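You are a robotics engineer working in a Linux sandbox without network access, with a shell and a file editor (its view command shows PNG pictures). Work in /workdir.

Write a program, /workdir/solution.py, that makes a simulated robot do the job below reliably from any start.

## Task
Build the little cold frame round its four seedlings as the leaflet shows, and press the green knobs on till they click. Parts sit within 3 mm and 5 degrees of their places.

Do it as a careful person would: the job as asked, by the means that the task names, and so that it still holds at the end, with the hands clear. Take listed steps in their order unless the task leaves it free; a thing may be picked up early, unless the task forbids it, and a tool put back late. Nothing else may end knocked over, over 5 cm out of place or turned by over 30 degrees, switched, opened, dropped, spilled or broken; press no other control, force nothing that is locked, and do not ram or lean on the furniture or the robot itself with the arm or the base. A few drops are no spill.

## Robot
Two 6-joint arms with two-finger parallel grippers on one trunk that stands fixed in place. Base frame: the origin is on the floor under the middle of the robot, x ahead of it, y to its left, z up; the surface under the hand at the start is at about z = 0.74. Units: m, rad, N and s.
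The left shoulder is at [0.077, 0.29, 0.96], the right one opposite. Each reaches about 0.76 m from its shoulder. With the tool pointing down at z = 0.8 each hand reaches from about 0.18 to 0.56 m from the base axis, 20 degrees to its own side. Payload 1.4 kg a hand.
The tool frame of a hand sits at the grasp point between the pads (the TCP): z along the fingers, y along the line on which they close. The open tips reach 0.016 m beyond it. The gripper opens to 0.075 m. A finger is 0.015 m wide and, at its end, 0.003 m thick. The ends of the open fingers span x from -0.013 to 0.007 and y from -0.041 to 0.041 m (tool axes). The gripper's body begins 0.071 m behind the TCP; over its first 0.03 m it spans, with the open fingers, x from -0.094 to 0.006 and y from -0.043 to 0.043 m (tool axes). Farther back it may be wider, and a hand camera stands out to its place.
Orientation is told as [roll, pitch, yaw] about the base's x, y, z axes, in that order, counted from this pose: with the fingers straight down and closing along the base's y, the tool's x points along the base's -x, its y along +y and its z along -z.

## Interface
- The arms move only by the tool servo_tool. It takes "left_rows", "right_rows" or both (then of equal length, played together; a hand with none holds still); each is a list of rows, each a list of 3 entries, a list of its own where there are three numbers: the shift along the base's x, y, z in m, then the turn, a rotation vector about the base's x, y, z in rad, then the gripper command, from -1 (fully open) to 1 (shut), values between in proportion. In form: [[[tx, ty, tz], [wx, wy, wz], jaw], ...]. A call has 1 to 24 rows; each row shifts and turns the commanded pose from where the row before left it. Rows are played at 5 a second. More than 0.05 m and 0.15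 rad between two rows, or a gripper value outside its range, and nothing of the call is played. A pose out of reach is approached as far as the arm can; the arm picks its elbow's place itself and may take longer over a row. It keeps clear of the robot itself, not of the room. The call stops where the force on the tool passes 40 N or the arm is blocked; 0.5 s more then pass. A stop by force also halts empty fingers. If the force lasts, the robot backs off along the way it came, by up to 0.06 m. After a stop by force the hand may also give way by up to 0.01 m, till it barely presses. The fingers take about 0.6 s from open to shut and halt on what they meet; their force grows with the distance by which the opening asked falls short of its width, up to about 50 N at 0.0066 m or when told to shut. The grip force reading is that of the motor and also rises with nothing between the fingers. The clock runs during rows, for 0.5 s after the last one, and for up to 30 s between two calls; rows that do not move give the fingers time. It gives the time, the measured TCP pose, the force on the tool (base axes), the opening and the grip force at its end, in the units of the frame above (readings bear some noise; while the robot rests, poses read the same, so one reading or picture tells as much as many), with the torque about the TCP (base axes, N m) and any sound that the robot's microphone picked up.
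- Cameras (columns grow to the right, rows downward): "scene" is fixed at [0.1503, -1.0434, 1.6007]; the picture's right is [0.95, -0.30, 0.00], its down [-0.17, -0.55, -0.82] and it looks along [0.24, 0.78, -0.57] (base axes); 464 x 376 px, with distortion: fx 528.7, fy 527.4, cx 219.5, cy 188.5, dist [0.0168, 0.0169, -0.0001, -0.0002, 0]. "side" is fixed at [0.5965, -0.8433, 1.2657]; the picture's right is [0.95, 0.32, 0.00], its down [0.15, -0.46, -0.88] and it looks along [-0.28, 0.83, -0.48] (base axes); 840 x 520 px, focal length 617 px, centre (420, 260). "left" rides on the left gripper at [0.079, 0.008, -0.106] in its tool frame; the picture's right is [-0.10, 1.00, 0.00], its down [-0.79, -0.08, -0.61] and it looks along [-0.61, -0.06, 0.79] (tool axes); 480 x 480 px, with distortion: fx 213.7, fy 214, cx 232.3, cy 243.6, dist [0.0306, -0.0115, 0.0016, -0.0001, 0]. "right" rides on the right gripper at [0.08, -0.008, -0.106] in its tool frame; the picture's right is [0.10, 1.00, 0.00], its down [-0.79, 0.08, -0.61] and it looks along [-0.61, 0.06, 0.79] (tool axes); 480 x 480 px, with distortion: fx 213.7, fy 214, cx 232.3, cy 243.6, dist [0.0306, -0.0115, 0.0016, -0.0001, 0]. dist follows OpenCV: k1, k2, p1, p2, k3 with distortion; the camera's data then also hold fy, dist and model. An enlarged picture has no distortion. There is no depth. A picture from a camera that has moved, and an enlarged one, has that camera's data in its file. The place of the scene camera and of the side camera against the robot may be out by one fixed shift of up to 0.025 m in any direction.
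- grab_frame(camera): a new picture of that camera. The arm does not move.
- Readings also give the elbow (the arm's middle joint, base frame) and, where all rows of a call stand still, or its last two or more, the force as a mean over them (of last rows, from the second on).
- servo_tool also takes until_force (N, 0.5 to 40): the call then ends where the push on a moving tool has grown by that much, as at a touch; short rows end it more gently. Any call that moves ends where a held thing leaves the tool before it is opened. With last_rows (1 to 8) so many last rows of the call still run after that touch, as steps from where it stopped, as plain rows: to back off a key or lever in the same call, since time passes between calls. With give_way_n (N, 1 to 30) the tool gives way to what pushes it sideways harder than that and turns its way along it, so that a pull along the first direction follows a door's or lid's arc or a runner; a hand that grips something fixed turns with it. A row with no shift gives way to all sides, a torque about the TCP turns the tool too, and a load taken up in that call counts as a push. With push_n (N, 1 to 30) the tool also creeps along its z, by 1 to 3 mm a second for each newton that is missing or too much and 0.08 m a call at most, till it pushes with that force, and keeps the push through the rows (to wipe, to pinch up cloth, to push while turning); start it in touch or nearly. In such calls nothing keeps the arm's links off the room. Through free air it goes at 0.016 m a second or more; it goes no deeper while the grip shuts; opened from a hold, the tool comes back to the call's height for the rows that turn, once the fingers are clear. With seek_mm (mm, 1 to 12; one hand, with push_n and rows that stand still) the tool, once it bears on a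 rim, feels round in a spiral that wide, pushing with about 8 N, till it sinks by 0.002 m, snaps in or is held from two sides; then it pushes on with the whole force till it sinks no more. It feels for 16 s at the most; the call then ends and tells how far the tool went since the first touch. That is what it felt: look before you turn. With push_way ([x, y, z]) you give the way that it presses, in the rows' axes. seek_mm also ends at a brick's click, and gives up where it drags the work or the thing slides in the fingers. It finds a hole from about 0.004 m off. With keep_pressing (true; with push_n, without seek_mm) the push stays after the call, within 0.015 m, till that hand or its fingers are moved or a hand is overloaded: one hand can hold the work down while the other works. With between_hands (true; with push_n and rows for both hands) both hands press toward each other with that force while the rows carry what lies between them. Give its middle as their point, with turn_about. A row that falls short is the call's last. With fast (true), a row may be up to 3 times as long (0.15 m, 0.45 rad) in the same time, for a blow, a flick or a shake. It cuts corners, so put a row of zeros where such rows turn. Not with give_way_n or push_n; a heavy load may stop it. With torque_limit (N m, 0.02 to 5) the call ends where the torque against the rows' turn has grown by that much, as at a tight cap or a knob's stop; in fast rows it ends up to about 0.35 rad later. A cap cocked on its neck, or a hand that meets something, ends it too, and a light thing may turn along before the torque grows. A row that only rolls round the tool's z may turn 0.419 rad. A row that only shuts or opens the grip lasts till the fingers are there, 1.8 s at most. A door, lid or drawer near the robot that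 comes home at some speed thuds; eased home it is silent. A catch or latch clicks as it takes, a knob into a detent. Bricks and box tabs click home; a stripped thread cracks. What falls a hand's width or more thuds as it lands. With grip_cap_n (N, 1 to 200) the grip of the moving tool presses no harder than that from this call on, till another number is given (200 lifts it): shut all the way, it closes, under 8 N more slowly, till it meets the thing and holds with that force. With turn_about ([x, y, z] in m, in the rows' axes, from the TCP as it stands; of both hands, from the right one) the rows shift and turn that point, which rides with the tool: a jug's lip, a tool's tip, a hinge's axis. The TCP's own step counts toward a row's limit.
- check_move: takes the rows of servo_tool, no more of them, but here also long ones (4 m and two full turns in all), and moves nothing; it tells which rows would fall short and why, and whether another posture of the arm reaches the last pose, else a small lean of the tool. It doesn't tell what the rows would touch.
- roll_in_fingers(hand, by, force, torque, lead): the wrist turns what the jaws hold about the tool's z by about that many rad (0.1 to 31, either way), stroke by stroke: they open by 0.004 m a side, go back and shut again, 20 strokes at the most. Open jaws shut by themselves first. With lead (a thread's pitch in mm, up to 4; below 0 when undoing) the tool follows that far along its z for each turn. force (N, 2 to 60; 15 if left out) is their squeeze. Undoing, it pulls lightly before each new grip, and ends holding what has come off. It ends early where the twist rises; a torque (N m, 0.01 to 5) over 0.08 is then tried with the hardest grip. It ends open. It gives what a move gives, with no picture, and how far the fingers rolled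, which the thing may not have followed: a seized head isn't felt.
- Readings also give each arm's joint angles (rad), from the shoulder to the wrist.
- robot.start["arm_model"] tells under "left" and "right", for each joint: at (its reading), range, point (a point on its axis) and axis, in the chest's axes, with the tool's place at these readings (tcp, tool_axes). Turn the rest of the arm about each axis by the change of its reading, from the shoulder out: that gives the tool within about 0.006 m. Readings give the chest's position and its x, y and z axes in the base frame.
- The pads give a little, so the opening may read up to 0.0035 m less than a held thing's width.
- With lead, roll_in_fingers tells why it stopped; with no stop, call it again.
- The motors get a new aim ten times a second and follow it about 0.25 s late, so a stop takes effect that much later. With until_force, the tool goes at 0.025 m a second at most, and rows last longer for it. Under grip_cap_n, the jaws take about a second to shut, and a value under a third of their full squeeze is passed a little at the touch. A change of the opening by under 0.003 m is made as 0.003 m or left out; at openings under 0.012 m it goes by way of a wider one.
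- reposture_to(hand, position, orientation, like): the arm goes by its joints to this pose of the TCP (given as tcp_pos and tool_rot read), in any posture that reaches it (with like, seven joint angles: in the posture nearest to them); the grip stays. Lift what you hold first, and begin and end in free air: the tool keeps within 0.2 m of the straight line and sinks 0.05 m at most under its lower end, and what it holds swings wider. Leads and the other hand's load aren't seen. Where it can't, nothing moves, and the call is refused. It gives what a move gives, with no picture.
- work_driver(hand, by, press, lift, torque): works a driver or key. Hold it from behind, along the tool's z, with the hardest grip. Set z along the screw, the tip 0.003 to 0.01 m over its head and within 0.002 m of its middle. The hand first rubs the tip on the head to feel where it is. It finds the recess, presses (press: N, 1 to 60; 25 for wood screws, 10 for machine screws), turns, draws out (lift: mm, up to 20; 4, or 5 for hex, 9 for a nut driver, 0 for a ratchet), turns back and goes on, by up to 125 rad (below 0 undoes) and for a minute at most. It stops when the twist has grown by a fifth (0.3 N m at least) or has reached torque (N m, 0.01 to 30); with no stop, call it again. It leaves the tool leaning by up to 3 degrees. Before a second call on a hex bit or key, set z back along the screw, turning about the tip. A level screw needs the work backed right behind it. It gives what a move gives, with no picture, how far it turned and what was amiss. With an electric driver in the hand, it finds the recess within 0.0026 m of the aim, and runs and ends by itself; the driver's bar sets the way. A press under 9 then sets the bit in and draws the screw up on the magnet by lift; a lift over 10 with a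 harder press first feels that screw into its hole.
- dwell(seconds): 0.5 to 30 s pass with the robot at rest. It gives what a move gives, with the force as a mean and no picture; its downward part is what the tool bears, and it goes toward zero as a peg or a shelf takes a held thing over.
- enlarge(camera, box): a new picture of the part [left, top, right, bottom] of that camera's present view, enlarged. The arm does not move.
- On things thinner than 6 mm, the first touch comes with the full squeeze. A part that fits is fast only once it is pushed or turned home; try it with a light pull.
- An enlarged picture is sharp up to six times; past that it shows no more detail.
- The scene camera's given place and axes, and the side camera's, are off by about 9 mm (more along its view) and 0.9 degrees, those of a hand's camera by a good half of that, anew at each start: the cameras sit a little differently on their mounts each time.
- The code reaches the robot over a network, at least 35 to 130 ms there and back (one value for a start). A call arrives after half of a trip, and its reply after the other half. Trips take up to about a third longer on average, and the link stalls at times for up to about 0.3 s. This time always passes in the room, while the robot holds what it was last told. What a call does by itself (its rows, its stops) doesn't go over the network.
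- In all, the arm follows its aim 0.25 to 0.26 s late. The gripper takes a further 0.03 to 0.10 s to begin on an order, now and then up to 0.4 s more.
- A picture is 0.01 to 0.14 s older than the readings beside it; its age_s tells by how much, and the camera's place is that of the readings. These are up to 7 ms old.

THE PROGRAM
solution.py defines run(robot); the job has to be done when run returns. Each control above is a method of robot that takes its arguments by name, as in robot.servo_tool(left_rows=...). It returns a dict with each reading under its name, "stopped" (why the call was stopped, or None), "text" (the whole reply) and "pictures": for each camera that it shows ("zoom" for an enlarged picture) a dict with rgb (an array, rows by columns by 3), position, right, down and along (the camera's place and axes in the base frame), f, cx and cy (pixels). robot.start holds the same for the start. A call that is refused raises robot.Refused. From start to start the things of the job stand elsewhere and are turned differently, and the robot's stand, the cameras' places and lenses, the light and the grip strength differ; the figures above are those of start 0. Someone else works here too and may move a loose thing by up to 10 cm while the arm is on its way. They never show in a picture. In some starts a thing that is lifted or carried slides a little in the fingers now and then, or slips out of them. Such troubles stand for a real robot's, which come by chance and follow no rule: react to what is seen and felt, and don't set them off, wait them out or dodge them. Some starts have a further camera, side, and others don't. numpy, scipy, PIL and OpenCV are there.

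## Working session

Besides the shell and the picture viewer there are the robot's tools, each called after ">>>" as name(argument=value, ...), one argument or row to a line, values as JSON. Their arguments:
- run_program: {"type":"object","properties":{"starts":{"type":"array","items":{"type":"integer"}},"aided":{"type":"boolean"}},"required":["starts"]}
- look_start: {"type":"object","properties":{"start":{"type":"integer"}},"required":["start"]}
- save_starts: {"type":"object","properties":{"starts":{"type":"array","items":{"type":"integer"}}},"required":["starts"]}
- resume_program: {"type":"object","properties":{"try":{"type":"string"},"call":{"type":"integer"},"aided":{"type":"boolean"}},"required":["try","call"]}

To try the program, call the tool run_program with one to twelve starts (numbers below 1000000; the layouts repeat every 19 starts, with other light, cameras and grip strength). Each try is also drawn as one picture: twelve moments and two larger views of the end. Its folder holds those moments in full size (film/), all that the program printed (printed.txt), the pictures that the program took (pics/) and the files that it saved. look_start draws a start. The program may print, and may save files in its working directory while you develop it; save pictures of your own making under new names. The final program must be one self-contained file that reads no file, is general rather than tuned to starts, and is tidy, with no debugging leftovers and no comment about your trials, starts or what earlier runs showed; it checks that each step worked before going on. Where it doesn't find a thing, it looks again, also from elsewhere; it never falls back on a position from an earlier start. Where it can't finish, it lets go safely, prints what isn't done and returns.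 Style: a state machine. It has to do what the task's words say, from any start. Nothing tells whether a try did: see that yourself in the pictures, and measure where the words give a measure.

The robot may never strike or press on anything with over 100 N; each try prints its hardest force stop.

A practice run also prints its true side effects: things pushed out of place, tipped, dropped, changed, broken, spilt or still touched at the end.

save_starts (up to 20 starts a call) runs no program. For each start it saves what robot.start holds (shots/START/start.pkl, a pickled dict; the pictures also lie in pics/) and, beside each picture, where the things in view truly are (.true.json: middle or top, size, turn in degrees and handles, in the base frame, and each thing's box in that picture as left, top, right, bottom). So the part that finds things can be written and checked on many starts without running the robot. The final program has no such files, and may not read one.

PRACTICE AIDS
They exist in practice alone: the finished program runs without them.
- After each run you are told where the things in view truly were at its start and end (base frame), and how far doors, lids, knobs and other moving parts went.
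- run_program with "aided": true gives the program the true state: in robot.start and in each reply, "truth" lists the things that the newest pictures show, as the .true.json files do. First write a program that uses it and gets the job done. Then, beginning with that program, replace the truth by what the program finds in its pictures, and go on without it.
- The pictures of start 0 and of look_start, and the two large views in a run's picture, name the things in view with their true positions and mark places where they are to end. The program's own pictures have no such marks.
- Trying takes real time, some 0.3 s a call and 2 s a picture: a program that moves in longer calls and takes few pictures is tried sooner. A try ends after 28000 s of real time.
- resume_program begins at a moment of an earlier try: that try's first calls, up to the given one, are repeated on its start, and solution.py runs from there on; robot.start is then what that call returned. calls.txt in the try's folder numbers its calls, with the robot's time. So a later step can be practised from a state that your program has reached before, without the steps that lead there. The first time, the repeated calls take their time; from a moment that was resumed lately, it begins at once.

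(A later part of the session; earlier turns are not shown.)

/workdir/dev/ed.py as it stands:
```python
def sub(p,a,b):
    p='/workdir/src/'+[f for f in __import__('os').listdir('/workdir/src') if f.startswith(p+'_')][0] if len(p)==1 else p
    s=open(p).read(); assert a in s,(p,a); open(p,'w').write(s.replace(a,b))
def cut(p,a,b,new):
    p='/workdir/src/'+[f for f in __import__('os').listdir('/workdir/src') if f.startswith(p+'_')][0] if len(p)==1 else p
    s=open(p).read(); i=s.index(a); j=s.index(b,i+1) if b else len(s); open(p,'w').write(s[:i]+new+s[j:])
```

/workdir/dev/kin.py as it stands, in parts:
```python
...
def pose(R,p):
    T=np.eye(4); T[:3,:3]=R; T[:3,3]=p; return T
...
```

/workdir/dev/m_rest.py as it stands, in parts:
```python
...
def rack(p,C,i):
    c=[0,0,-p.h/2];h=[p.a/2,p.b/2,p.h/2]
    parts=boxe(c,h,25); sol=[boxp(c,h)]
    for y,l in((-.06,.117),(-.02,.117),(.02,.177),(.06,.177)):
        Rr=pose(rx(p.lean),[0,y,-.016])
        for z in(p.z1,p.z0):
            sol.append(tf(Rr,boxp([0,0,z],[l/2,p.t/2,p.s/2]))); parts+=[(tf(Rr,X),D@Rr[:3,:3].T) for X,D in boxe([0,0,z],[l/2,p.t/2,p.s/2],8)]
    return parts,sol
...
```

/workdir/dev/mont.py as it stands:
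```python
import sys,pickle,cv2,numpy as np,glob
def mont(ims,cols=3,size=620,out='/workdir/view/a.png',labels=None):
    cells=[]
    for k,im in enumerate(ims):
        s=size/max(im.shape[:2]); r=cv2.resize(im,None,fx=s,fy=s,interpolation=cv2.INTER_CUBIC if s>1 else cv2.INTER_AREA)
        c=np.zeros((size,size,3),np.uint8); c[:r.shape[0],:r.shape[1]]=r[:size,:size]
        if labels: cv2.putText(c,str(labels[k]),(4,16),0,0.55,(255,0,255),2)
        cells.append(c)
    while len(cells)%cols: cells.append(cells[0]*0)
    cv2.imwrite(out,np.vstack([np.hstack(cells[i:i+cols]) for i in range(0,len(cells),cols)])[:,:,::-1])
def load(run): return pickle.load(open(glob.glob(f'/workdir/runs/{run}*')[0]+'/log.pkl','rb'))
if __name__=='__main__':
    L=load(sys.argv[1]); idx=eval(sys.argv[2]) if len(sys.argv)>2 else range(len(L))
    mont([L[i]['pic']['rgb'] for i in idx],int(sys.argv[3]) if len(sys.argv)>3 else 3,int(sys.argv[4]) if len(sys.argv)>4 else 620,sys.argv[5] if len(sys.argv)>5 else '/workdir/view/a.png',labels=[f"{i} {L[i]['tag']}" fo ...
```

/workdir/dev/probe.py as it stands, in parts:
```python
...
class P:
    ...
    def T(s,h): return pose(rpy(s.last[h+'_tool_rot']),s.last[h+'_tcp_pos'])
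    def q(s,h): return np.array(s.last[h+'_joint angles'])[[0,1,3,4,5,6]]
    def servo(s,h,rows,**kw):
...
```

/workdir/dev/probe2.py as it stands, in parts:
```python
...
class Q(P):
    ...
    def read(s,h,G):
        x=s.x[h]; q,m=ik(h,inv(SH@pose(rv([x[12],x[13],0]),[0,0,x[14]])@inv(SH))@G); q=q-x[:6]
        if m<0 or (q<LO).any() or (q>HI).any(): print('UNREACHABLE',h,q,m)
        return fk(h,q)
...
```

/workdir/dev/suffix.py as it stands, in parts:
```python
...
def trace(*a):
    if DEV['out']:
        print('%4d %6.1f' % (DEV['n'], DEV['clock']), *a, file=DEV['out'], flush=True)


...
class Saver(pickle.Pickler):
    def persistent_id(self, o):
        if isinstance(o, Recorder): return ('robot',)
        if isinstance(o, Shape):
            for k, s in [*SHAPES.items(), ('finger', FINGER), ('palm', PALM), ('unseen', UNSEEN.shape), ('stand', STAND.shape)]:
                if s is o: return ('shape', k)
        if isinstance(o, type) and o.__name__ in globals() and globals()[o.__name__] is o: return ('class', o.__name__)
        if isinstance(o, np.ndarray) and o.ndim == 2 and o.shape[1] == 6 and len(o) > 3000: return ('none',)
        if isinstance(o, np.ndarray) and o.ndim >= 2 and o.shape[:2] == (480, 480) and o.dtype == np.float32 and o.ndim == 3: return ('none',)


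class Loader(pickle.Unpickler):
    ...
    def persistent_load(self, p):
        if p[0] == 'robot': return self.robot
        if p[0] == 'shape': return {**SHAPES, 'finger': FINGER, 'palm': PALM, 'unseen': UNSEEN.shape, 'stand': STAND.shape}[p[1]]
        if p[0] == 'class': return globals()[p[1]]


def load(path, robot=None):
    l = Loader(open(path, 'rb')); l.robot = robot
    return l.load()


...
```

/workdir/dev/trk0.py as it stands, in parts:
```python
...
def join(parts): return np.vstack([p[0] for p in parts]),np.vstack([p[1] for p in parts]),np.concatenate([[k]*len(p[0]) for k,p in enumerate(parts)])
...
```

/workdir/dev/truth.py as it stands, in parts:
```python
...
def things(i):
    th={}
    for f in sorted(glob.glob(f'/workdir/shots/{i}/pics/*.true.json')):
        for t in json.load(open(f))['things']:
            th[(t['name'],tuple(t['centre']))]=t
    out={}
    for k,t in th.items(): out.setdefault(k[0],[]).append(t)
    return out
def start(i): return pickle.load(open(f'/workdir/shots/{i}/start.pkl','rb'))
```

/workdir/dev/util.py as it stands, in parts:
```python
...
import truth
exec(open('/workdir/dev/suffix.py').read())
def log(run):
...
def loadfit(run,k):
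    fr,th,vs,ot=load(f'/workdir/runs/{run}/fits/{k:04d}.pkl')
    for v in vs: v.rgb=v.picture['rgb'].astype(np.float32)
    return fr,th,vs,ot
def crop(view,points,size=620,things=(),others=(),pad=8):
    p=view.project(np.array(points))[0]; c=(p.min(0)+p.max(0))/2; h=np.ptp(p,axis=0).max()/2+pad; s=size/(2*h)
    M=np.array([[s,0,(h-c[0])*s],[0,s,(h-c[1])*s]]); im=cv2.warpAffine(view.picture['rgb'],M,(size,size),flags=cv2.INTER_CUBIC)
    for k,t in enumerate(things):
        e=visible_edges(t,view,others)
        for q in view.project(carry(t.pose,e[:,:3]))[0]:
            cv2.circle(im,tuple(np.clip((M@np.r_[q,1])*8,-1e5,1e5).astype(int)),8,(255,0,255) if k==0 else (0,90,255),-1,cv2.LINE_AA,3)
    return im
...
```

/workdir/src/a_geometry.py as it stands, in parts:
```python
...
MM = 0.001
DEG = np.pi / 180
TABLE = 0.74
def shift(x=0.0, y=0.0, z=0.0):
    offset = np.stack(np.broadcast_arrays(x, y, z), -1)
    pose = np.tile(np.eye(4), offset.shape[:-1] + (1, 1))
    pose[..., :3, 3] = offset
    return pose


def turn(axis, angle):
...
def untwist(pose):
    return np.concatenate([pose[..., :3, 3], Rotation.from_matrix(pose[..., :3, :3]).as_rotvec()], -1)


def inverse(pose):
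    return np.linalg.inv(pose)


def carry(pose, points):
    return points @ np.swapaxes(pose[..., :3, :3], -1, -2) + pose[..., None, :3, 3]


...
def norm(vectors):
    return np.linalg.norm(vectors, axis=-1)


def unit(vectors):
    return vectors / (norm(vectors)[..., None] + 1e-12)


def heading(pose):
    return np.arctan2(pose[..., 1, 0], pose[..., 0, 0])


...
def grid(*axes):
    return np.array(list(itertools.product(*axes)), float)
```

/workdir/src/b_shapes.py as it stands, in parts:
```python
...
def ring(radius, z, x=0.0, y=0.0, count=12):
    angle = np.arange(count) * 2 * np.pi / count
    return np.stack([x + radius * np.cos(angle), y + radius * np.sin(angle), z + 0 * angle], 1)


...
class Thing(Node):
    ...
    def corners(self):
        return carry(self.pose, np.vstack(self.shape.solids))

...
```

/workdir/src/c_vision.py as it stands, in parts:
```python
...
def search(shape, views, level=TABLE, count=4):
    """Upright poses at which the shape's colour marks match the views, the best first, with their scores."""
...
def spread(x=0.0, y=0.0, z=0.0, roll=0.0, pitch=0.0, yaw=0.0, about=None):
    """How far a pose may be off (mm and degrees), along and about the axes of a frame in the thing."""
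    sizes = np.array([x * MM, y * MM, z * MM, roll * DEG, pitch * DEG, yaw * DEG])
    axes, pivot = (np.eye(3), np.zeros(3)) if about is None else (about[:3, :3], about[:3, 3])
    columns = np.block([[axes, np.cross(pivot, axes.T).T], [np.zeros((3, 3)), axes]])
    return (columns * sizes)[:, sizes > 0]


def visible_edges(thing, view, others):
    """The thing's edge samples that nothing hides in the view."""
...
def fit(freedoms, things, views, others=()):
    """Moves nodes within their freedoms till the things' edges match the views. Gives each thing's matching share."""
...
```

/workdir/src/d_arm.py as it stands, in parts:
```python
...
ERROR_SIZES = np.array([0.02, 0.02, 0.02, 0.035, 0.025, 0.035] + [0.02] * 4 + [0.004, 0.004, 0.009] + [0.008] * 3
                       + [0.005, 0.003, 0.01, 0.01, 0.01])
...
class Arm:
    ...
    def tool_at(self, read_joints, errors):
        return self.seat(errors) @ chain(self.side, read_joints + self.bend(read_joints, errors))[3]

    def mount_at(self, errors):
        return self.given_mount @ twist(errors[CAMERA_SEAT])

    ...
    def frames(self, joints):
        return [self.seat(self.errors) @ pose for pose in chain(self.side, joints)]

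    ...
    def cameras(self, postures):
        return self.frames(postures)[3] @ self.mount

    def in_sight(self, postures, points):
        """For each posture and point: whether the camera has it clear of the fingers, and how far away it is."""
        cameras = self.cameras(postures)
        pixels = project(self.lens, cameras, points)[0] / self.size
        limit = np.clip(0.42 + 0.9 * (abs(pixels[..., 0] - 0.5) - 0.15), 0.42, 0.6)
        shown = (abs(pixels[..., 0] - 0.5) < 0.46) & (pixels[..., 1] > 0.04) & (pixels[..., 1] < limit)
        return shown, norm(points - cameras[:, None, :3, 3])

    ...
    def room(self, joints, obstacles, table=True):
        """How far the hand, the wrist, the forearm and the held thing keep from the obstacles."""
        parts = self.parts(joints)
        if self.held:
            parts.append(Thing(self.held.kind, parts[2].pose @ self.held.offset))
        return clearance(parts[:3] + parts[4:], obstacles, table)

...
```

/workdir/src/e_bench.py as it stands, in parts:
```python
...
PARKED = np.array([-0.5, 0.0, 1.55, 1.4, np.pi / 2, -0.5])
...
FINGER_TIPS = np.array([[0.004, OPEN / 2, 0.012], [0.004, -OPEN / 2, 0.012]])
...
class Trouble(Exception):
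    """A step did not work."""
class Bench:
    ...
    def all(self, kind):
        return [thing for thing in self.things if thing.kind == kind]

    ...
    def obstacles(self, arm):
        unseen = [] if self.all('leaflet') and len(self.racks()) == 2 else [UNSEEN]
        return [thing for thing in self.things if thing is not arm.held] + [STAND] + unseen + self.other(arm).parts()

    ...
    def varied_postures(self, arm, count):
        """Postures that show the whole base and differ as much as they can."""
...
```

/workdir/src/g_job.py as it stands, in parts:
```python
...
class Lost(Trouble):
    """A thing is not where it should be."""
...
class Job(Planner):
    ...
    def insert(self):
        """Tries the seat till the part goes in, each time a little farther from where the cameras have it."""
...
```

```bash
cd /workdir/dev; export OMP_NUM_THREADS=1 OPENBLAS_NUM_THREADS=1; cat truth.py; python - <<'E'
from ed import *
sub('/workdir/dev/suffix.py',"        if isinstance(o, Recorder): return ('robot',)\n","        if isinstance(o, Recorder): return ('robot',)\n        if isinstance(o, Trouble): return ('trouble', str(o), getattr(o, 'thing', None))\n")
sub('/workdir/dev/suffix.py',"        if p[0] == 'robot': return self.robot\n","        if p[0] == 'robot': return self.robot\n        if p[0] == 'trouble': return Lost(p[2]) if p[2] else Trouble(p[1])\n")
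E
cat > q2.py <<'E'
from util import *
import re
Lost.__init__=lambda self,t: None
for run in sorted(glob.glob('/workdir/runs/021_*')):
    s=int(run[-2:]); T=truth.things(s%19) if hasattr(truth,'things') else None
    fs=sorted(glob.glob(f'{run}/snaps/*.pkl'),key=lambda p:int(os.path.basename(p)[:-4]))
    name,n,b=load(fs[3])
    if s>23:
      for a in b.arms: print(run[-2:],a.name[0],(a.errors/ERROR_SIZES).round(1))
E
python q2.py; ls /workdir/shots/5 /workdir/shots/5/pics; head -c 700 /workdir/shots/5/pics/000_scene.true.json
```

```text
import json,glob,pickle,numpy as np
def things(i):
    th={}
    for f in sorted(glob.glob(f'/workdir/shots/{i}/pics/*.true.json')):
        for t in json.load(open(f))['things']:
            th[(t['name'],tuple(t['centre']))]=t
    out={}
    for k,t in th.items(): out.setdefault(k[0],[]).append(t)
    return out
def start(i): return pickle.load(open(f'/workdir/shots/{i}/start.pkl','rb'))
24 l [-0.3  0.2  1.2  2.2  0.1  0.8  0.3  0.3 -0.8  0.4 -1.1  1.2 -0.9 -0.5 -0.3 -0.8  0.2  0.3 -0.1  0.9 -0.6]
24 r [ 0.   0.3  0.1  1.8 -1.  -1.4  0.2  0.7  0.5  0.6  0.2  0.3 -1.2  1.3  0.3  0.2 -0.2 -0.3 -0.5 -0.6 -0.8]
25 l [-1.3  0.4  0.2  0.8 -1.2  0.1  0.5  0.2  0.2  0.6 -0.5  0.1 -0.2 -0.7 -0.6 -0.4  0.8  0.3 -0.3  0.6 -1.1]
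25 r [ 0.6 -0.1 -0.1 -0.9  0.   0.7  0.7  0.5  0.4  0.7 -0.8 -0.6 -1.6 -1.   0.6 -0.5 -0.8 -0.3 -0.2 -0.6 -0.6]
26 l [-0.6  0.5  0.4  1.2 -1.7 -1.9  0.5 -0.3  0.   0.4  1.1 -0.4 -0.6  0.2  0.1  0.2  0.3  0.7 -0.5  0.7 -1.8]
26 r [ 0.1  0.2  0.4  0.6 -0.4 -0.5  0.4 -0.4 -0.3  0.5 -0.1 -0.1  0.3  0.3  0.2 -1.5 -0.3 -0.7 -0.4 -0.7 -1.2]
27 l [ 0.9  0.6 -0.1 -0.7  0.1 -0.2  0.7  0.1  0.7  0.7  0.4 -0.6  0.1 -0.9  1.1  0.5 -0.6 -0.9 -0.3 -0.2 -2.3]
27 r [-0.6 -0.2 -0.5  1.8  1.1 -0.8  0.8 -0.   0.6  0.6 -0.9  0.4 -1.2 -0.4 -0.  -0.7  0.6  0.9 -0.8 -0.8 -0.3]
/workdir/shots/5:
pics
start.pkl

/workdir/shots/5/pics:
000_left.json
000_left.png
000_left.true.json
000_right.json
000_right.png
000_right.true.json
000_scene.json
000_scene.png
000_scene.true.json
000_side.json
000_side.png
000_side.true.json
{"time_s": 0.0, "things": [{"name": "frame base", "centre": [0.44, -0.03, 0.751], "size": [0.23, 0.17, 0.022], "yaw": -90.0, "tilt": 0, "foot_top_z": [0.74, 0.762], "box": [186, 184, 286, 285]}, {"name": "potted seedling", "centre": [0.284, -0.124, 0.776], "size": [0.046, 0.046, 0.072], "yaw": -68.0, "tilt": 0, "foot_top_z": [0.74, 0.812], "box": [300, 211, 320, 236]}, {"name": "potted seedling", "centre": [0.322, -0.463, 0.776], "size": [0.046, 0.046, 0.072], "yaw": 125.0, "tilt": 0, "foot_top_z": [0.74, 0.812], "box": [331, 121, 348, 144]}, {"name": "potted seedling", "centre": [0.575, -0.082, 0.776], "size": [0.046, 0.046, 0.072], "yaw": -176.0, "tilt": 0, "foot_top_z": [0.74, 0.812], "bo
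```

```bash
cd /workdir/dev; export OMP_NUM_THREADS=1 OPENBLAS_NUM_THREADS=1; cat > q2.py <<'E'
from util import *
import re,sys
for run in sorted(glob.glob('/workdir/runs/'+sys.argv[1])):
    s=int(run.split('start')[1]); T=truth.things(s%19); txt=open(run+'/trace.txt').read(); out=[]
    A,B=[],[]
    for kind,name in (('pot','potted seedling'),('lid','frame lid'),('frame','top frame')):
        m=re.search(r'spot %s (\[.*\])'%kind,txt); P=np.array(eval(m[1])); Q=np.array([t['centre'][:2] for t in T[name]])*1000
        for q in Q:
            p=P[norm(P-q).argmin()]
            if norm(p-q)<40: A.append(p);B.append(q); out.append('%s(%.0f,%.0f)'%(kind[0],*(p-q)))
    print(s,' '.join(out))
E
python q2.py '021_*'
```

```text
16 p(-3,2) p(-3,2) p(-3,2) p(-2,1) l(-4,2) l(-4,1) f(-7,3)
17 p(7,-8) p(5,-6) p(8,-4) p(4,-3) l(5,-2) l(5,-3) f(9,0)
18 p(-3,-12) p(-2,-8) p(-5,-11) p(-4,-8) l(-6,-10) l(-3,-7) f(4,-6)
19 p(-7,-9) p(-6,-8) p(-5,-11) p(-9,-7) l(-6,-4) l(-6,-5) f(4,-4)
20 p(12,2) p(10,5) p(10,-2) p(11,1) l(8,1) l(9,0) f(5,3)
21 p(2,3) p(1,2) p(2,1) p(2,1) l(1,0) l(2,0) f(-3,2)
22 p(2,-6) p(1,-6) p(4,-5) p(2,-7) l(4,-5) l(2,-5) f(5,-3)
23 p(-1,5) p(6,4) p(7,8) p(2,7) l(2,6) l(4,3) f(-8,8)
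24 p(-19,2) p(-16,-2) p(-18,2) p(-14,0) l(-17,0) l(-17,1) f(-20,1)
25 p(1,3) p(2,2) p(3,3) p(6,1) l(5,1) l(4,4) f(-2,2)
26 p(-8,-2) p(-5,0) p(-5,-1) p(-5,-3) l(-6,-2) l(-7,-2) f(-9,2)
27 p(-8,-9) p(-8,-13) p(3,-13) p(-7,-14) l(-3,-9) l(-6,-10) f(6,-10)
```

```bash
cd /workdir/dev; export OMP_NUM_THREADS=1 OPENBLAS_NUM_THREADS=1; cat > q3.py <<'E'
from util import *
Lost.__init__=lambda self,t: None
run='021_start24'
fr,th,vs,ot=loadfit(run,27); rack=th[0]; print('known',rack.pose[:3,3]*1000, heading(rack.pose)/DEG)
k0=rack.offset; ims=[]
for v in vs:
    if len(visible_edges(rack,v,ot))<40: continue
    best=[]
    for d in [(0,0),(15,0),(-15,0),(0,15),(0,-15)]:
        rack.offset=shift(d[0]*MM,d[1]*MM)@k0
        panes=[o for o in ot if o.parent is rack]
        s=fit({rack:spread(6,6,yaw=3)},[rack]+panes,[v],ot); best.append((s.mean(),rack.pose[:3,3]*1000,rack.offset))
    b=max(best,key=lambda t:t[0]); rack.offset=b[2]
    print('eye',v.pose[:3,3].round(2),'share %.2f'%b[0],b[1], heading(rack.pose)/DEG); ims.append(crop(v,rack.corners(),400,[rack]+panes,ot,pad=45))
for k in (11,5):
    fr,th,vs,ot=loadfit(run,k); print(k,th[0].pose[:3,3]*1000); s=fit(fr,th,vs,ot); print('  eye',vs[0].pose[:3,3].round(2),s,th[0].pose[:3,3]*1000,heading(th[0].pose)/DEG)
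    ims.append(crop(vs[0],th[0].corners(),400,[th[0]]+[o for o in ot if o.parent is th[0]],ot,pad=95))
while len(ims)%4: ims.append(ims[0]*0)
cv2.imwrite('/workdir/view/a.png',np.vstack([np.hstack(ims[i:i+4]) for i in range(0,len(ims),4)])[...,::-1])
E
python q3.py
```

```text
Traceback (most recent call last):
  File "/workdir/dev/q3.py", line 4, in <module>
    fr,th,vs,ot=loadfit(run,27); rack=th[0]; print('known',rack.pose[:3,3]*1000, heading(rack.pose)/DEG)
                ~~~~~~~^^^^^^^^
  File "/workdir/dev/util.py", line 15, in loadfit
    fr,th,vs,ot=load(f'/workdir/runs/{run}/fits/{k:04d}.pkl')
                ~~~~^^^^^^^^^^^^^^^^^^^^^^^^^^^^^^^^^^^^^^^^^
  File "<string>", line 66, in load
FileNotFoundError: [Errno 2] No such file or directory: '/workdir/runs/021_start24/fits/0027.pkl'
```

View /workdir/view/a.png

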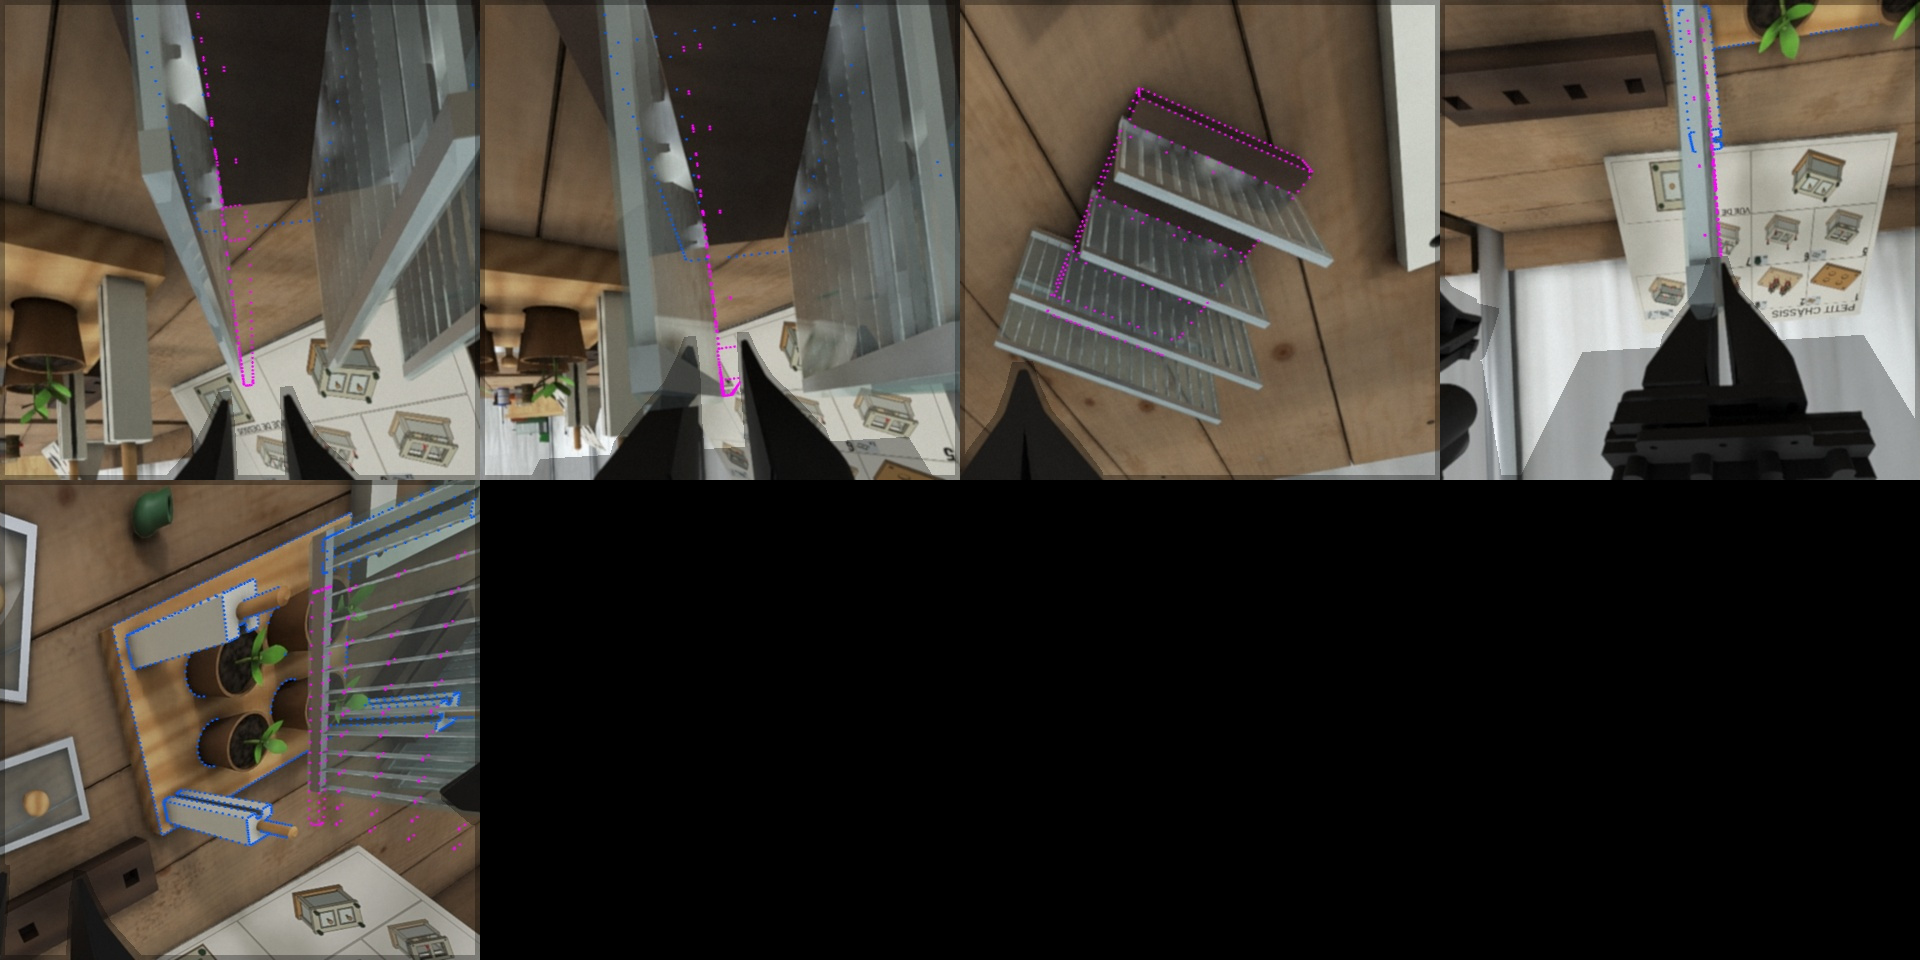

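```bash
cd /workdir/dev; export OMP_NUM_THREADS=1 OPENBLAS_NUM_THREADS=1; cat > q3.py <<'E'
from util import *
Lost.__init__=lambda self,t: None
run='021_start24'
T=truth.things(5)
print('true rack',np.mean([t['centre'] for k in T if 'pane' in k for t in T[k]],0),'posts',np.mean([t['centre'] for t in T['corner post']],0))
for k in (11,37,88,5):
    fr,th,vs,ot=loadfit(run,k); print(k,th[0].pose[:3,3]*1000); s=fit(fr,th,vs,ot); print('  eye',vs[0].pose[:3,3].round(2),vs[0].pose[:3,2].round(2),s,th[0].pose[:3,3]*1000,heading(th[0].pose)/DEG)
best=[]
for d in grid((-20,-10,0,10,20),(-20,-10,0,10,20)):
    fr,th,vs,ot=loadfit(run,214); rack=th[1]; panes=[o for o in ot if o.parent is rack]
    rack.offset=shift(*d*MM)@rack.offset
    s=fit(fr,[rack]+panes,vs,ot); best.append((s.mean(),d,s,(inverse(vs[0].pose)@rack.pose), rack.pose[:3,3]*1000))
for b in sorted(best,key=lambda b:-b[0])[:6]: print(b[1],b[2],b[4])
name,n,b=load(f'/workdir/runs/{run}/snaps/565.pkl'); print(b.base.pose[:3,3]*1000)
name,n,b=load(f'/workdir/runs/{run}/snaps/62.pkl'); print(b.base.pose[:3,3]*1000, b.arms[0].joints)
name,n,b=load(f'/workdir/runs/{run}/snaps/40.pkl'); print(b.base.pose[:3,3]*1000)
E
python q3.py; sed -n 1,30p ../runs/021_start24/trace.txt | grep -v fit | cut -c1-150 | head -3; grep -c . ../runs/021_start24/glides.txt
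```

```text
true rack [0.54 0.24 0.79] posts [ 0.54 -0.27  0.81]
11 [517.44 235.7  740.  ]
  eye [0.49 0.09 1.05] [ 0.57  0.54 -0.62] [0.53] [535.13 234.67 740.09] -54.087575922295485
37 [517.27 238.7  740.1 ]
  eye [0.49 0.1  1.04] [ 0.56  0.54 -0.63] [0.52] [533.21 235.27 741.01] -54.05445198222753
88 [516.83 237.24 741.11]
  eye [0.49 0.09 1.05] [ 0.57  0.54 -0.62] [0.52] [536.61 233.78 739.71] -54.21017443908839
5 [ 528.06 -268.24  740.  ]
  eye [ 0.45 -0.17  1.01] [ 0.72 -0.31 -0.62] [0.77] [ 537.74 -270.38  741.86] -2.513761589818476
   0    0.0 STATE wake
   6    7.6     l 1 rows {} at [377.7, 45.1, 1082.7] F [1.1, -0.1, 1.6] w 75.0 g 0.0  
  10    9.7   calibrate [0.9 0.9]
401Traceback (most recent call last):
  File "/workdir/dev/q3.py", line 10, in <module>
    fr,th,vs,ot=loadfit(run,214); rack=th[1]; panes=[o for o in ot if o.parent is rack]
                ~~~~~~~^^^^^^^^^
  File "/workdir/dev/util.py", line 15, in loadfit
    fr,th,vs,ot=load(f'/workdir/runs/{run}/fits/{k:04d}.pkl')
                ~~~~^^^^^^^^^^^^^^^^^^^^^^^^^^^^^^^^^^^^^^^^^
  File "<string>", line 66, in load
FileNotFoundError: [Errno 2] No such file or directory: '/workdir/runs/021_start24/fits/0214.pkl'
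```

>>> save_starts(
  starts=[23,24,25,26,27],
)

```text
shots/23: start.pkl, pics/000_scene.true.json, pics/000_right.true.json, pics/000_left.true.json, pics/000_side.true.json
shots/24: start.pkl, pics/000_scene.true.json, pics/000_right.true.json, pics/000_left.true.json, pics/000_side.true.json
shots/25: start.pkl, pics/000_scene.true.json, pics/000_right.true.json, pics/000_left.true.json, pics/000_side.true.json
shots/26: start.pkl, pics/000_scene.true.json, pics/000_right.true.json, pics/000_left.true.json, pics/000_side.true.json
shots/27: start.pkl, pics/000_scene.true.json, pics/000_right.true.json, pics/000_left.true.json, pics/000_side.true.json
```

```bash
cd /workdir; ls runs/021_start24/fits/*.pkl | wc -l; ls runs/021_start24/fits/*.jpg | wc -l;  ls runs/021_start24/snaps | wc -l; for d in runs/021_*; do echo $d $(ls $d/fits/*.pkl 2>/dev/null| wc -l) $(ls $d/fits/*.jpg | wc -l); done; ls -la runs/021_start24/fits/000[1-9].pkl
```

```text
128
406
88
runs/021_start16 44 217
runs/021_start17 20 150
runs/021_start18 77 333
runs/021_start19 146 293
runs/021_start20 56 229
runs/021_start21 48 203
runs/021_start22 50 204
runs/021_start23 58 266
runs/021_start24 128 406
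runs/021_start25 54 232
runs/021_start26 47 225
runs/021_start27 46 214
-rw-r--r-- 1 agent agent 1618721 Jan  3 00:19 runs/021_start24/fits/0005.pkl
-rw-r--r-- 1 agent agent 1618721 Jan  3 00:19 runs/021_start24/fits/0006.pkl
-rw-r--r-- 1 agent agent 1618820 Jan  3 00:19 runs/021_start24/fits/0007.pkl
-rw-r--r-- 1 agent agent 1618820 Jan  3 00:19 runs/021_start24/fits/0008.pkl
-rw-r--r-- 1 agent agent 1618820 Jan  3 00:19 runs/021_start24/fits/0009.pkl
```

```bash
cd /workdir/dev; export OMP_NUM_THREADS=1 OPENBLAS_NUM_THREADS=1; sed -i 's/T=truth.things(s%19)/T=truth.things(s if os.path.exists(f"\/workdir\/shots\/{s}") else s%19)/' q2.py; python q2.py '021_start2[3-7]'; cat > q3.py <<'E'
from util import *
Lost.__init__=lambda self,t: None
T=truth.things(24)
print('true rack',np.mean([t['centre'] for k in T if 'pane' in k for t in T[k]],0),'posts',np.mean([t['centre'] for t in T['corner post']],0),T['frame base'][0]['centre'])
run='021_start24'
for n in (40,62):
    name,n,b=load(f'/workdir/runs/{run}/snaps/{n}.pkl'); print(b.base.pose[:3,3]*1000, b.arms[0].joints, b.arms[1].joints)
E
python q3.py; grep -h calibrate ../runs/021_start2[25]/trace.txt
```

```text
23 p(-1,5) p(6,4) p(7,8) p(2,7) l(2,6) l(4,3) f(-8,8)
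24 p(-19,2) p(-16,-2) p(-18,2) p(-14,0) l(-17,0) l(-17,1) f(-20,1)
25 p(1,3) p(2,2) p(3,3) p(6,1) l(5,1) l(4,4) f(-2,2)
26 p(-8,-2) p(-5,0) p(-5,-1) p(-5,-3) l(-6,-2) l(-7,-2) f(-9,2)
27 p(-8,-9) p(-8,-13) p(3,-13) p(-7,-14) l(-3,-9) l(-6,-10) f(6,-10)
true rack [0.54 0.24 0.79] posts [ 0.54 -0.27  0.81] [0.44, -0.03, 0.751]
[421.67 -28.55 762.  ] [-0.49 -0.01  1.55  1.4   1.59 -0.5 ] [-0.5   0.    1.55  1.41  1.58 -0.51]
[420.95 -28.04 762.  ] [0.22 0.91 0.63 1.34 1.68 1.22] [0.15 0.92 0.72 1.28 1.69 0.65]
  10    9.9   calibrate [0.6 0.7]
  20   24.2   calibrate [1.3 3.2 2.1 1.3 3.2 0.8 1.4]
  29   34.9   calibrate [1.3 3.2 2.1 1.3 3.2 0.7 1.4 1.  1.2]
  39   48.4   calibrate [1.3 3.2 2.1 1.3 3.2 0.7 1.4 2.2 3.4 1.7 2.  2.3 0.8 1.2]
  10   12.6   calibrate [0.8 0.9]
  20   25.0   calibrate [1.8 1.2 2.1 1.8 1.2 0.9 1.4]
  29   37.5   calibrate [1.9 1.2 2.1 1.8 1.2 0.9 1.4 0.6 0.5]
  39   53.3   calibrate [1.8 1.2 2.1 1.8 1.2 0.9 1.4 1.1 2.6 1.5 0.7 1.2 1.6 1.1]
```

```bash
cd /workdir/dev; export OMP_NUM_THREADS=1 OPENBLAS_NUM_THREADS=1; cat > q4.py <<'E'
from util import *
# linear analysis of the calibration: predicted error of a sighted point over the stock of postures
def jac(f,x,h=1e-5): 
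    f0=f(x); return np.stack([(f(x+h*e)-f0)/h for e in np.eye(len(x))],-1)
def cams(arm,q,e): return arm.tool_at(q,e*ERROR_SIZES)@arm.mount_at(e*ERROR_SIZES)
def rows(arm,q,base):
    seen=inverse(cams(arm,q,np.zeros(21)))@base
    return jac(lambda v: untwist(inverse(shift(v[0]*.1,v[1]*.1)@base@turn('z',v[2]))@cams(arm,q,v[3:])@seen)/([.8*MM]*3+[.15*DEG]*3),np.zeros(24))
for s in (24,19,18,16):
    b=Job(type('R',(),dict(start=truth.start(s)))); t=truth.things(s)['frame base'][0]
    b.base=Thing('base',shift(*t['centre'][:2],.762)@turn('z',t['yaw']*DEG))
    for arm in b.arms:
        for a in b.arms:
            a.reading=dict(a.reading); a.reading[a.name+'_joint angles']=np.insert(PARKED,2,0)
        test=arm.postures[::12]; tp=arm.frames(test)[3][:,:3,3]; test=test[(tp[:,2]<.97)&(tp[:,0]>.25)]
        c0=cams(arm,test,np.zeros(21)); pt=np.array([[0,0,.2]])
        P=jac(lambda v: carry(cams(arm,test,v[3:]),pt)[:,0]-np.r_[v[:2]*.1,0],np.zeros(24))
        tips=jac(lambda v:(carry(arm.mount_at(v[3:]*ERROR_SIZES),carry(inverse(arm.given_mount),FINGER_TIPS))).ravel()/(.2*MM),np.zeros(24))
        H0=np.diag(np.r_[1e-3,1e-3,1e-3,np.ones(21)])+tips.T@tips
        def report(name,Q):
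            J=rows(arm,np.array(Q),b.base.pose).reshape(-1,24); C=np.linalg.inv(H0+J.T@J)
            e=np.sqrt(np.einsum('nij,jk,nik->n',P,C,P))*1000
            print(s,arm.name[0],name,len(Q),'err med %.1f p95 %.1f'%(np.median(e),np.percentile(e,95)),'base',np.sqrt(np.diag(C)[:2])*100,'elbow',np.sort(np.array(Q)[:,2]).round(1))
        for n in (7,10): report('far',b.varied_postures(arm,n))
        shown,d=arm.in_sight(arm.postures,b.base.corners()); steep=arm.cameras(arm.postures)[:,2,3]-TABLE>.55*d.mean(1)
        Q=arm.postures[shown.all(1)&steep&(d.mean(1)<.5)]; Q=Q[arm.room(Q,b.obstacles(arm))>.025]; J=rows(arm,Q,b.base.pose); W=np.einsum('nij,nik->jk',P,P)
        H=H0.copy(); ch=[]; JJ=np.einsum('nij,nik->njk',J,J)
        for i in range(10):
            k=np.linalg.slogdet(H+JJ)[1].argmax(); H+=JJ[k]; ch.append(Q[k])
            if i in(6,9): report('Dopt',ch)
        print('   candidates',len(Q),'elbow range',Q[:,2].min().round(2),Q[:,2].max().round(2))
E
timeout 550 python q4.py
```

```text
24 l far 7 err med 5.6 p95 10.2 base [8.31 8.19] elbow [0.9 1.4 1.9 1.9 2.  2.1 2.4]
24 l far 10 err med 5.6 p95 10.1 base [8.3  8.18] elbow [0.9 1.1 1.4 1.5 1.7 1.9 1.9 2.  2.1 2.4]
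24 l Dopt 7 err med 5.6 p95 10.1 base [8.3  8.19] elbow [1.  1.1 1.4 1.4 1.7 2.2 2.2]
24 l Dopt 10 err med 5.5 p95 10.1 base [8.3  8.18] elbow [1.  1.1 1.1 1.4 1.4 1.7 1.9 2.2 2.2 2.3]
   candidates 90 elbow range 0.86 2.42
24 r far 7 err med 4.7 p95 9.7 base [7.39 8.19] elbow [0.8 1.1 1.2 1.7 1.8 2.3 2.3]
24 r far 10 err med 4.6 p95 9.6 base [7.38 8.18] elbow [0.8 1.1 1.2 1.7 1.8 1.8 2.3 2.3 2.4 2.4]
24 r Dopt 7 err med 4.6 p95 9.5 base [7.39 8.19] elbow [1.1 1.4 1.5 1.6 2.1 2.4 2.4]
24 r Dopt 10 err med 4.6 p95 9.5 base [7.38 8.18] elbow [1.1 1.1 1.1 1.4 1.5 1.6 2.1 2.4 2.4 2.4]
   candidates 143 elbow range 0.8 2.56
19 l far 7 err med 4.2 p95 8.3 base [6.83 8.08] elbow [1.1 1.3 1.4 2.1 2.2 2.3 2.4]
19 l far 10 err med 4.2 p95 8.2 base [6.83 8.07] elbow [1.1 1.3 1.4 1.8 1.9 1.9 2.1 2.2 2.3 2.4]
19 l Dopt 7 err med 4.2 p95 8.2 base [6.83 8.08] elbow [0.7 1.1 1.4 1.4 2.2 2.3 2.3]
19 l Dopt 10 err med 4.1 p95 8.2 base [6.82 8.07] elbow [0.7 1.1 1.4 1.4 1.9 2.  2.1 2.2 2.3 2.3]
   candidates 122 elbow range 0.75 2.48
19 r far 7 err med 6.1 p95 11.5 base [8.94 8.08] elbow [0.9 1.  1.6 1.6 1.8 2.1 2.3]
19 r far 10 err med 6.0 p95 11.5 base [8.93 8.08] elbow [0.9 0.9 1.  1.5 1.6 1.6 1.8 2.1 2.2 2.3]
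19 r Dopt 7 err med 6.0 p95 11.5 base [8.94 8.08] elbow [0.6 0.9 1.  1.8 2.  2.1 2.3]
19 r Dopt 10 err med 6.0 p95 11.5 base [8.93 8.07] elbow [0.6 0.9 0.9 1.  1.8 1.9 2.  2.1 2.3 2.3]
   candidates 98 elbow range 0.62 2.36
18 l far 7 err med 3.9 p95 7.1 base [5.67 8.24] elbow [1.  1.8 1.8 1.9 2.2 2.6 2.7]
18 l far 10 err med 3.8 p95 7.0 base [5.66 8.24] elbow [1.  1.3 1.8 1.8 1.9 2.1 2.2 2.3 2.6 2.7]
18 l Dopt 7 err med 3.8 p95 7.0 base [5.66 8.24] elbow [1.4 1.4 1.8 1.8 2.  2.  2.7]
18 l Dopt 10 err med 3.8 p95 7.0 base [5.65 8.24] elbow [1.4 1.4 1.4 1.8 1.8 1.8 2.  2.  2.6 2.7]
   candidates 116 elbow range 1.05 2.67
18 r far 7 err med 7.9 p95 13.6 base [10.68  8.26] elbow [0.6 0.7 1.2 1.5 1.8 2.  2.2]
18 r far 10 err med 7.9 p95 13.5 base [10.67  8.25] elbow [0.6 0.7 0.9 1.2 1.3 1.5 1.5 1.8 2.  2.2]
18 r Dopt 7 err med 7.9 p95 13.6 base [10.69  8.26] elbow [0.6 0.6 0.7 1.5 1.5 1.6 2.2]
18 r Dopt 10 err med 7.9 p95 13.5 base [10.67  8.25] elbow [0.6 0.6 0.7 1.4 1.5 1.5 1.5 1.6 1.8 2.2]
   candidates 69 elbow range 0.62 2.2
16 l far 7 err med 4.6 p95 8.9 base [7.3  7.98] elbow [0.9 1.4 1.4 1.7 2.  2.1 2.3]
16 l far 10 err med 4.5 p95 8.8 base [7.29 7.98] elbow [0.9 1.4 1.4 1.7 1.9 2.  2.  2.1 2.1 2.3]
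16 l Dopt 7 err med 4.6 p95 8.9 base [7.29 7.98] elbow [0.9 1.3 1.4 2.  2.  2.  2.1]
16 l Dopt 10 err med 4.5 p95 8.8 base [7.29 7.98] elbow [0.9 1.3 1.4 1.8 1.8 2.  2.  2.  2.1 2.2]
   candidates 86 elbow range 0.88 2.56
16 r far 7 err med 5.6 p95 10.9 base [8.4  7.99] elbow [0.6 1.  1.4 1.6 2.1 2.1 2.5]
16 r far 10 err med 5.5 p95 10.8 base [8.4  7.98] elbow [0.6 1.  1.3 1.4 1.6 1.8 2.1 2.1 2.3 2.5]
16 r Dopt 7 err med 5.5 p95 10.8 base [8.4  7.98] elbow [0.6 1.  1.4 1.5 2.  2.2 2.4]
16 r Dopt 10 err med 5.5 p95 10.8 base [8.39 7.98] elbow [0.6 0.6 1.  1.3 1.4 1.5 2.  2.  2.2 2.4]
   candidates 96 elbow range 0.62 2.5
```

```bash
cd /workdir/dev; export OMP_NUM_THREADS=1 OPENBLAS_NUM_THREADS=1; cat > h2.py <<'E'
from util import *
import re
RING=np.vstack([np.zeros(3),ring(.010,0,count=6),ring(.02,0,count=6)])
for run in sys.argv[1:]:
    lines=open(f'/workdir/runs/{run}/trace.txt').read().split('\n'); last=''
    for l in lines:
        if 'STATE' in l: last=l.split('STATE')[1].split()[0]; continue
        m=re.search(r'fit (\d+) (\w+) (.*?) \[',l)
        if not m: continue
        k=int(m[1])
        if os.path.exists(f'/workdir/runs/{run}/fits/{k:04d}.pkl') and m[2] in('sight','measure') and last!='verify':
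            fr,th,vs,ot=loadfit(run,k); t=th[0]; t0=time.time()
            held=t.parent is not None and not isinstance(t.parent,Thing)
            s=fit(fr,th,vs,ot); node=t if held or t.parent is None else t.parent
            if s[0]<.7:
                known={n:n.offset for n in fr}; res=[]; p0=inverse(vs[0].pose)@t.pose
                if held:
                    y=inverse(t.offset)[:3,1]; x=unit(np.cross(y,(0,0,1))); J=shift(*(RING[:,:1]*x+RING[:,1:2]*(0,0,1)).T)
                else: J=shift(*RING.T)
                for j in J:
                    for n in known: n.offset=known[n]
                    node.offset=node.offset@j; s2=fit(fr,th,vs,ot); res.append((s2[0]+s2[1:].max(initial=0),s2[0],norm((inverse(vs[0].pose)@t.pose-p0)[:3,3])*1000))
                far=[r for r in res if r[2]>3.5] or [(0,0,0)]; b=max(far)
                print(run[9:],k,m[2],m[3],'first' if last else 'later','%.2f/%.2f'%(s[0],s[1:].max(initial=0)),'gain %.2f share %.2f at %.1f'%(b[0]-res[0][0],b[1],b[2]),'%.1fs'%(time.time()-t0),flush=True)
        last=''
E
(timeout 500 python h2.py 021_start16 021_start20 021_start21 021_start22 > /tmp/a.txt 2>&1 &); timeout 500 python h2.py 021_start26 021_start27 021_start25 021_start23 > /tmp/b.txt 2>&1; sleep 15; cat /tmp/a.txt /tmp/b.txt | wc -l; cat /tmp/a.txt /tmp/b.txt | awk '{for(i=1;i<=NF;i++) if($i=="gain") print $(i+1), $0}' | sort -gr | head -30 | cut -d' ' -f2-
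```

```text
45
25 17 sight knob first 0.08/0.00 gain 0.07 share 0.15 at 26.8 0.3s
25 52 sight pot later 0.09/0.00 gain 0.03 share 0.12 at 12.0 0.2s
26 19 sight pot later 0.22/0.00 gain -0.00 share 0.20 at 18.1 0.2s
26 18 sight pot later 0.15/0.00 gain -0.01 share 0.14 at 18.8 0.2s
23 218 measure knob later 0.43/0.00 gain -0.02 share 0.45 at 6.8 0.2s
23 217 measure knob later 0.50/0.00 gain -0.07 share 0.42 at 7.0 0.2s
23 219 measure knob later 0.56/0.00 gain -0.09 share 0.48 at 6.4 0.2s
20 18 sight knob later 0.44/0.00 gain -0.12 share 0.33 at 3.7 0.3s
20 26 sight knob later 0.48/0.00 gain -0.14 share 0.35 at 4.1 0.3s
23 216 measure knob first 0.60/0.00 gain -0.17 share 0.43 at 11.1 0.2s
21 21 measure knob later 0.47/0.00 gain -0.18 share 0.30 at 10.0 0.2s
25 47 measure knob later 0.69/0.00 gain -0.19 share 0.51 at 10.3 0.1s
21 29 measure knob later 0.51/0.00 gain -0.20 share 0.30 at 20.6 0.2s
21 22 measure knob later 0.51/0.00 gain -0.20 share 0.30 at 9.6 0.2s
20 19 sight knob later 0.46/0.00 gain -0.20 share 0.26 at 5.6 0.3s
25 48 measure knob later 0.70/0.00 gain -0.21 share 0.50 at 10.3 0.1s
20 27 sight knob later 0.50/0.00 gain -0.21 share 0.30 at 9.2 0.2s
27 21 measure knob first 0.56/0.00 gain -0.23 share 0.34 at 14.9 0.2s
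21 26 sight knob later 0.47/0.00 gain -0.24 share 0.23 at 7.8 0.3s
20 31 measure knob later 0.69/0.00 gain -0.24 share 0.45 at 6.6 0.2s
20 23 measure knob later 0.67/0.00 gain -0.25 share 0.44 at 8.6 0.2s
27 22 measure knob later 0.60/0.00 gain -0.26 share 0.35 at 12.1 0.2s
20 30 measure knob later 0.66/0.00 gain -0.26 share 0.40 at 10.0 0.2s
27 23 measure knob later 0.58/0.00 gain -0.27 share 0.36 at 22.0 0.2s
23 25 measure knob later 0.69/0.00 gain -0.28 share 0.48 at 9.1 0.1s
21 18 sight knob later 0.41/0.00 gain -0.28 share 0.13 at 8.3 0.3s
27 18 sight knob later 0.52/0.00 gain -0.30 share 0.22 at 7.8 0.3s
21 30 measure knob later 0.61/0.00 gain -0.30 share 0.30 at 18.7 0.2s
21 23 measure knob later 0.61/0.00 gain -0.32 share 0.30 at 16.6 0.2s
20 22 measure knob later 0.63/0.00 gain -0.32 share 0.31 at 9.8 0.2s
```

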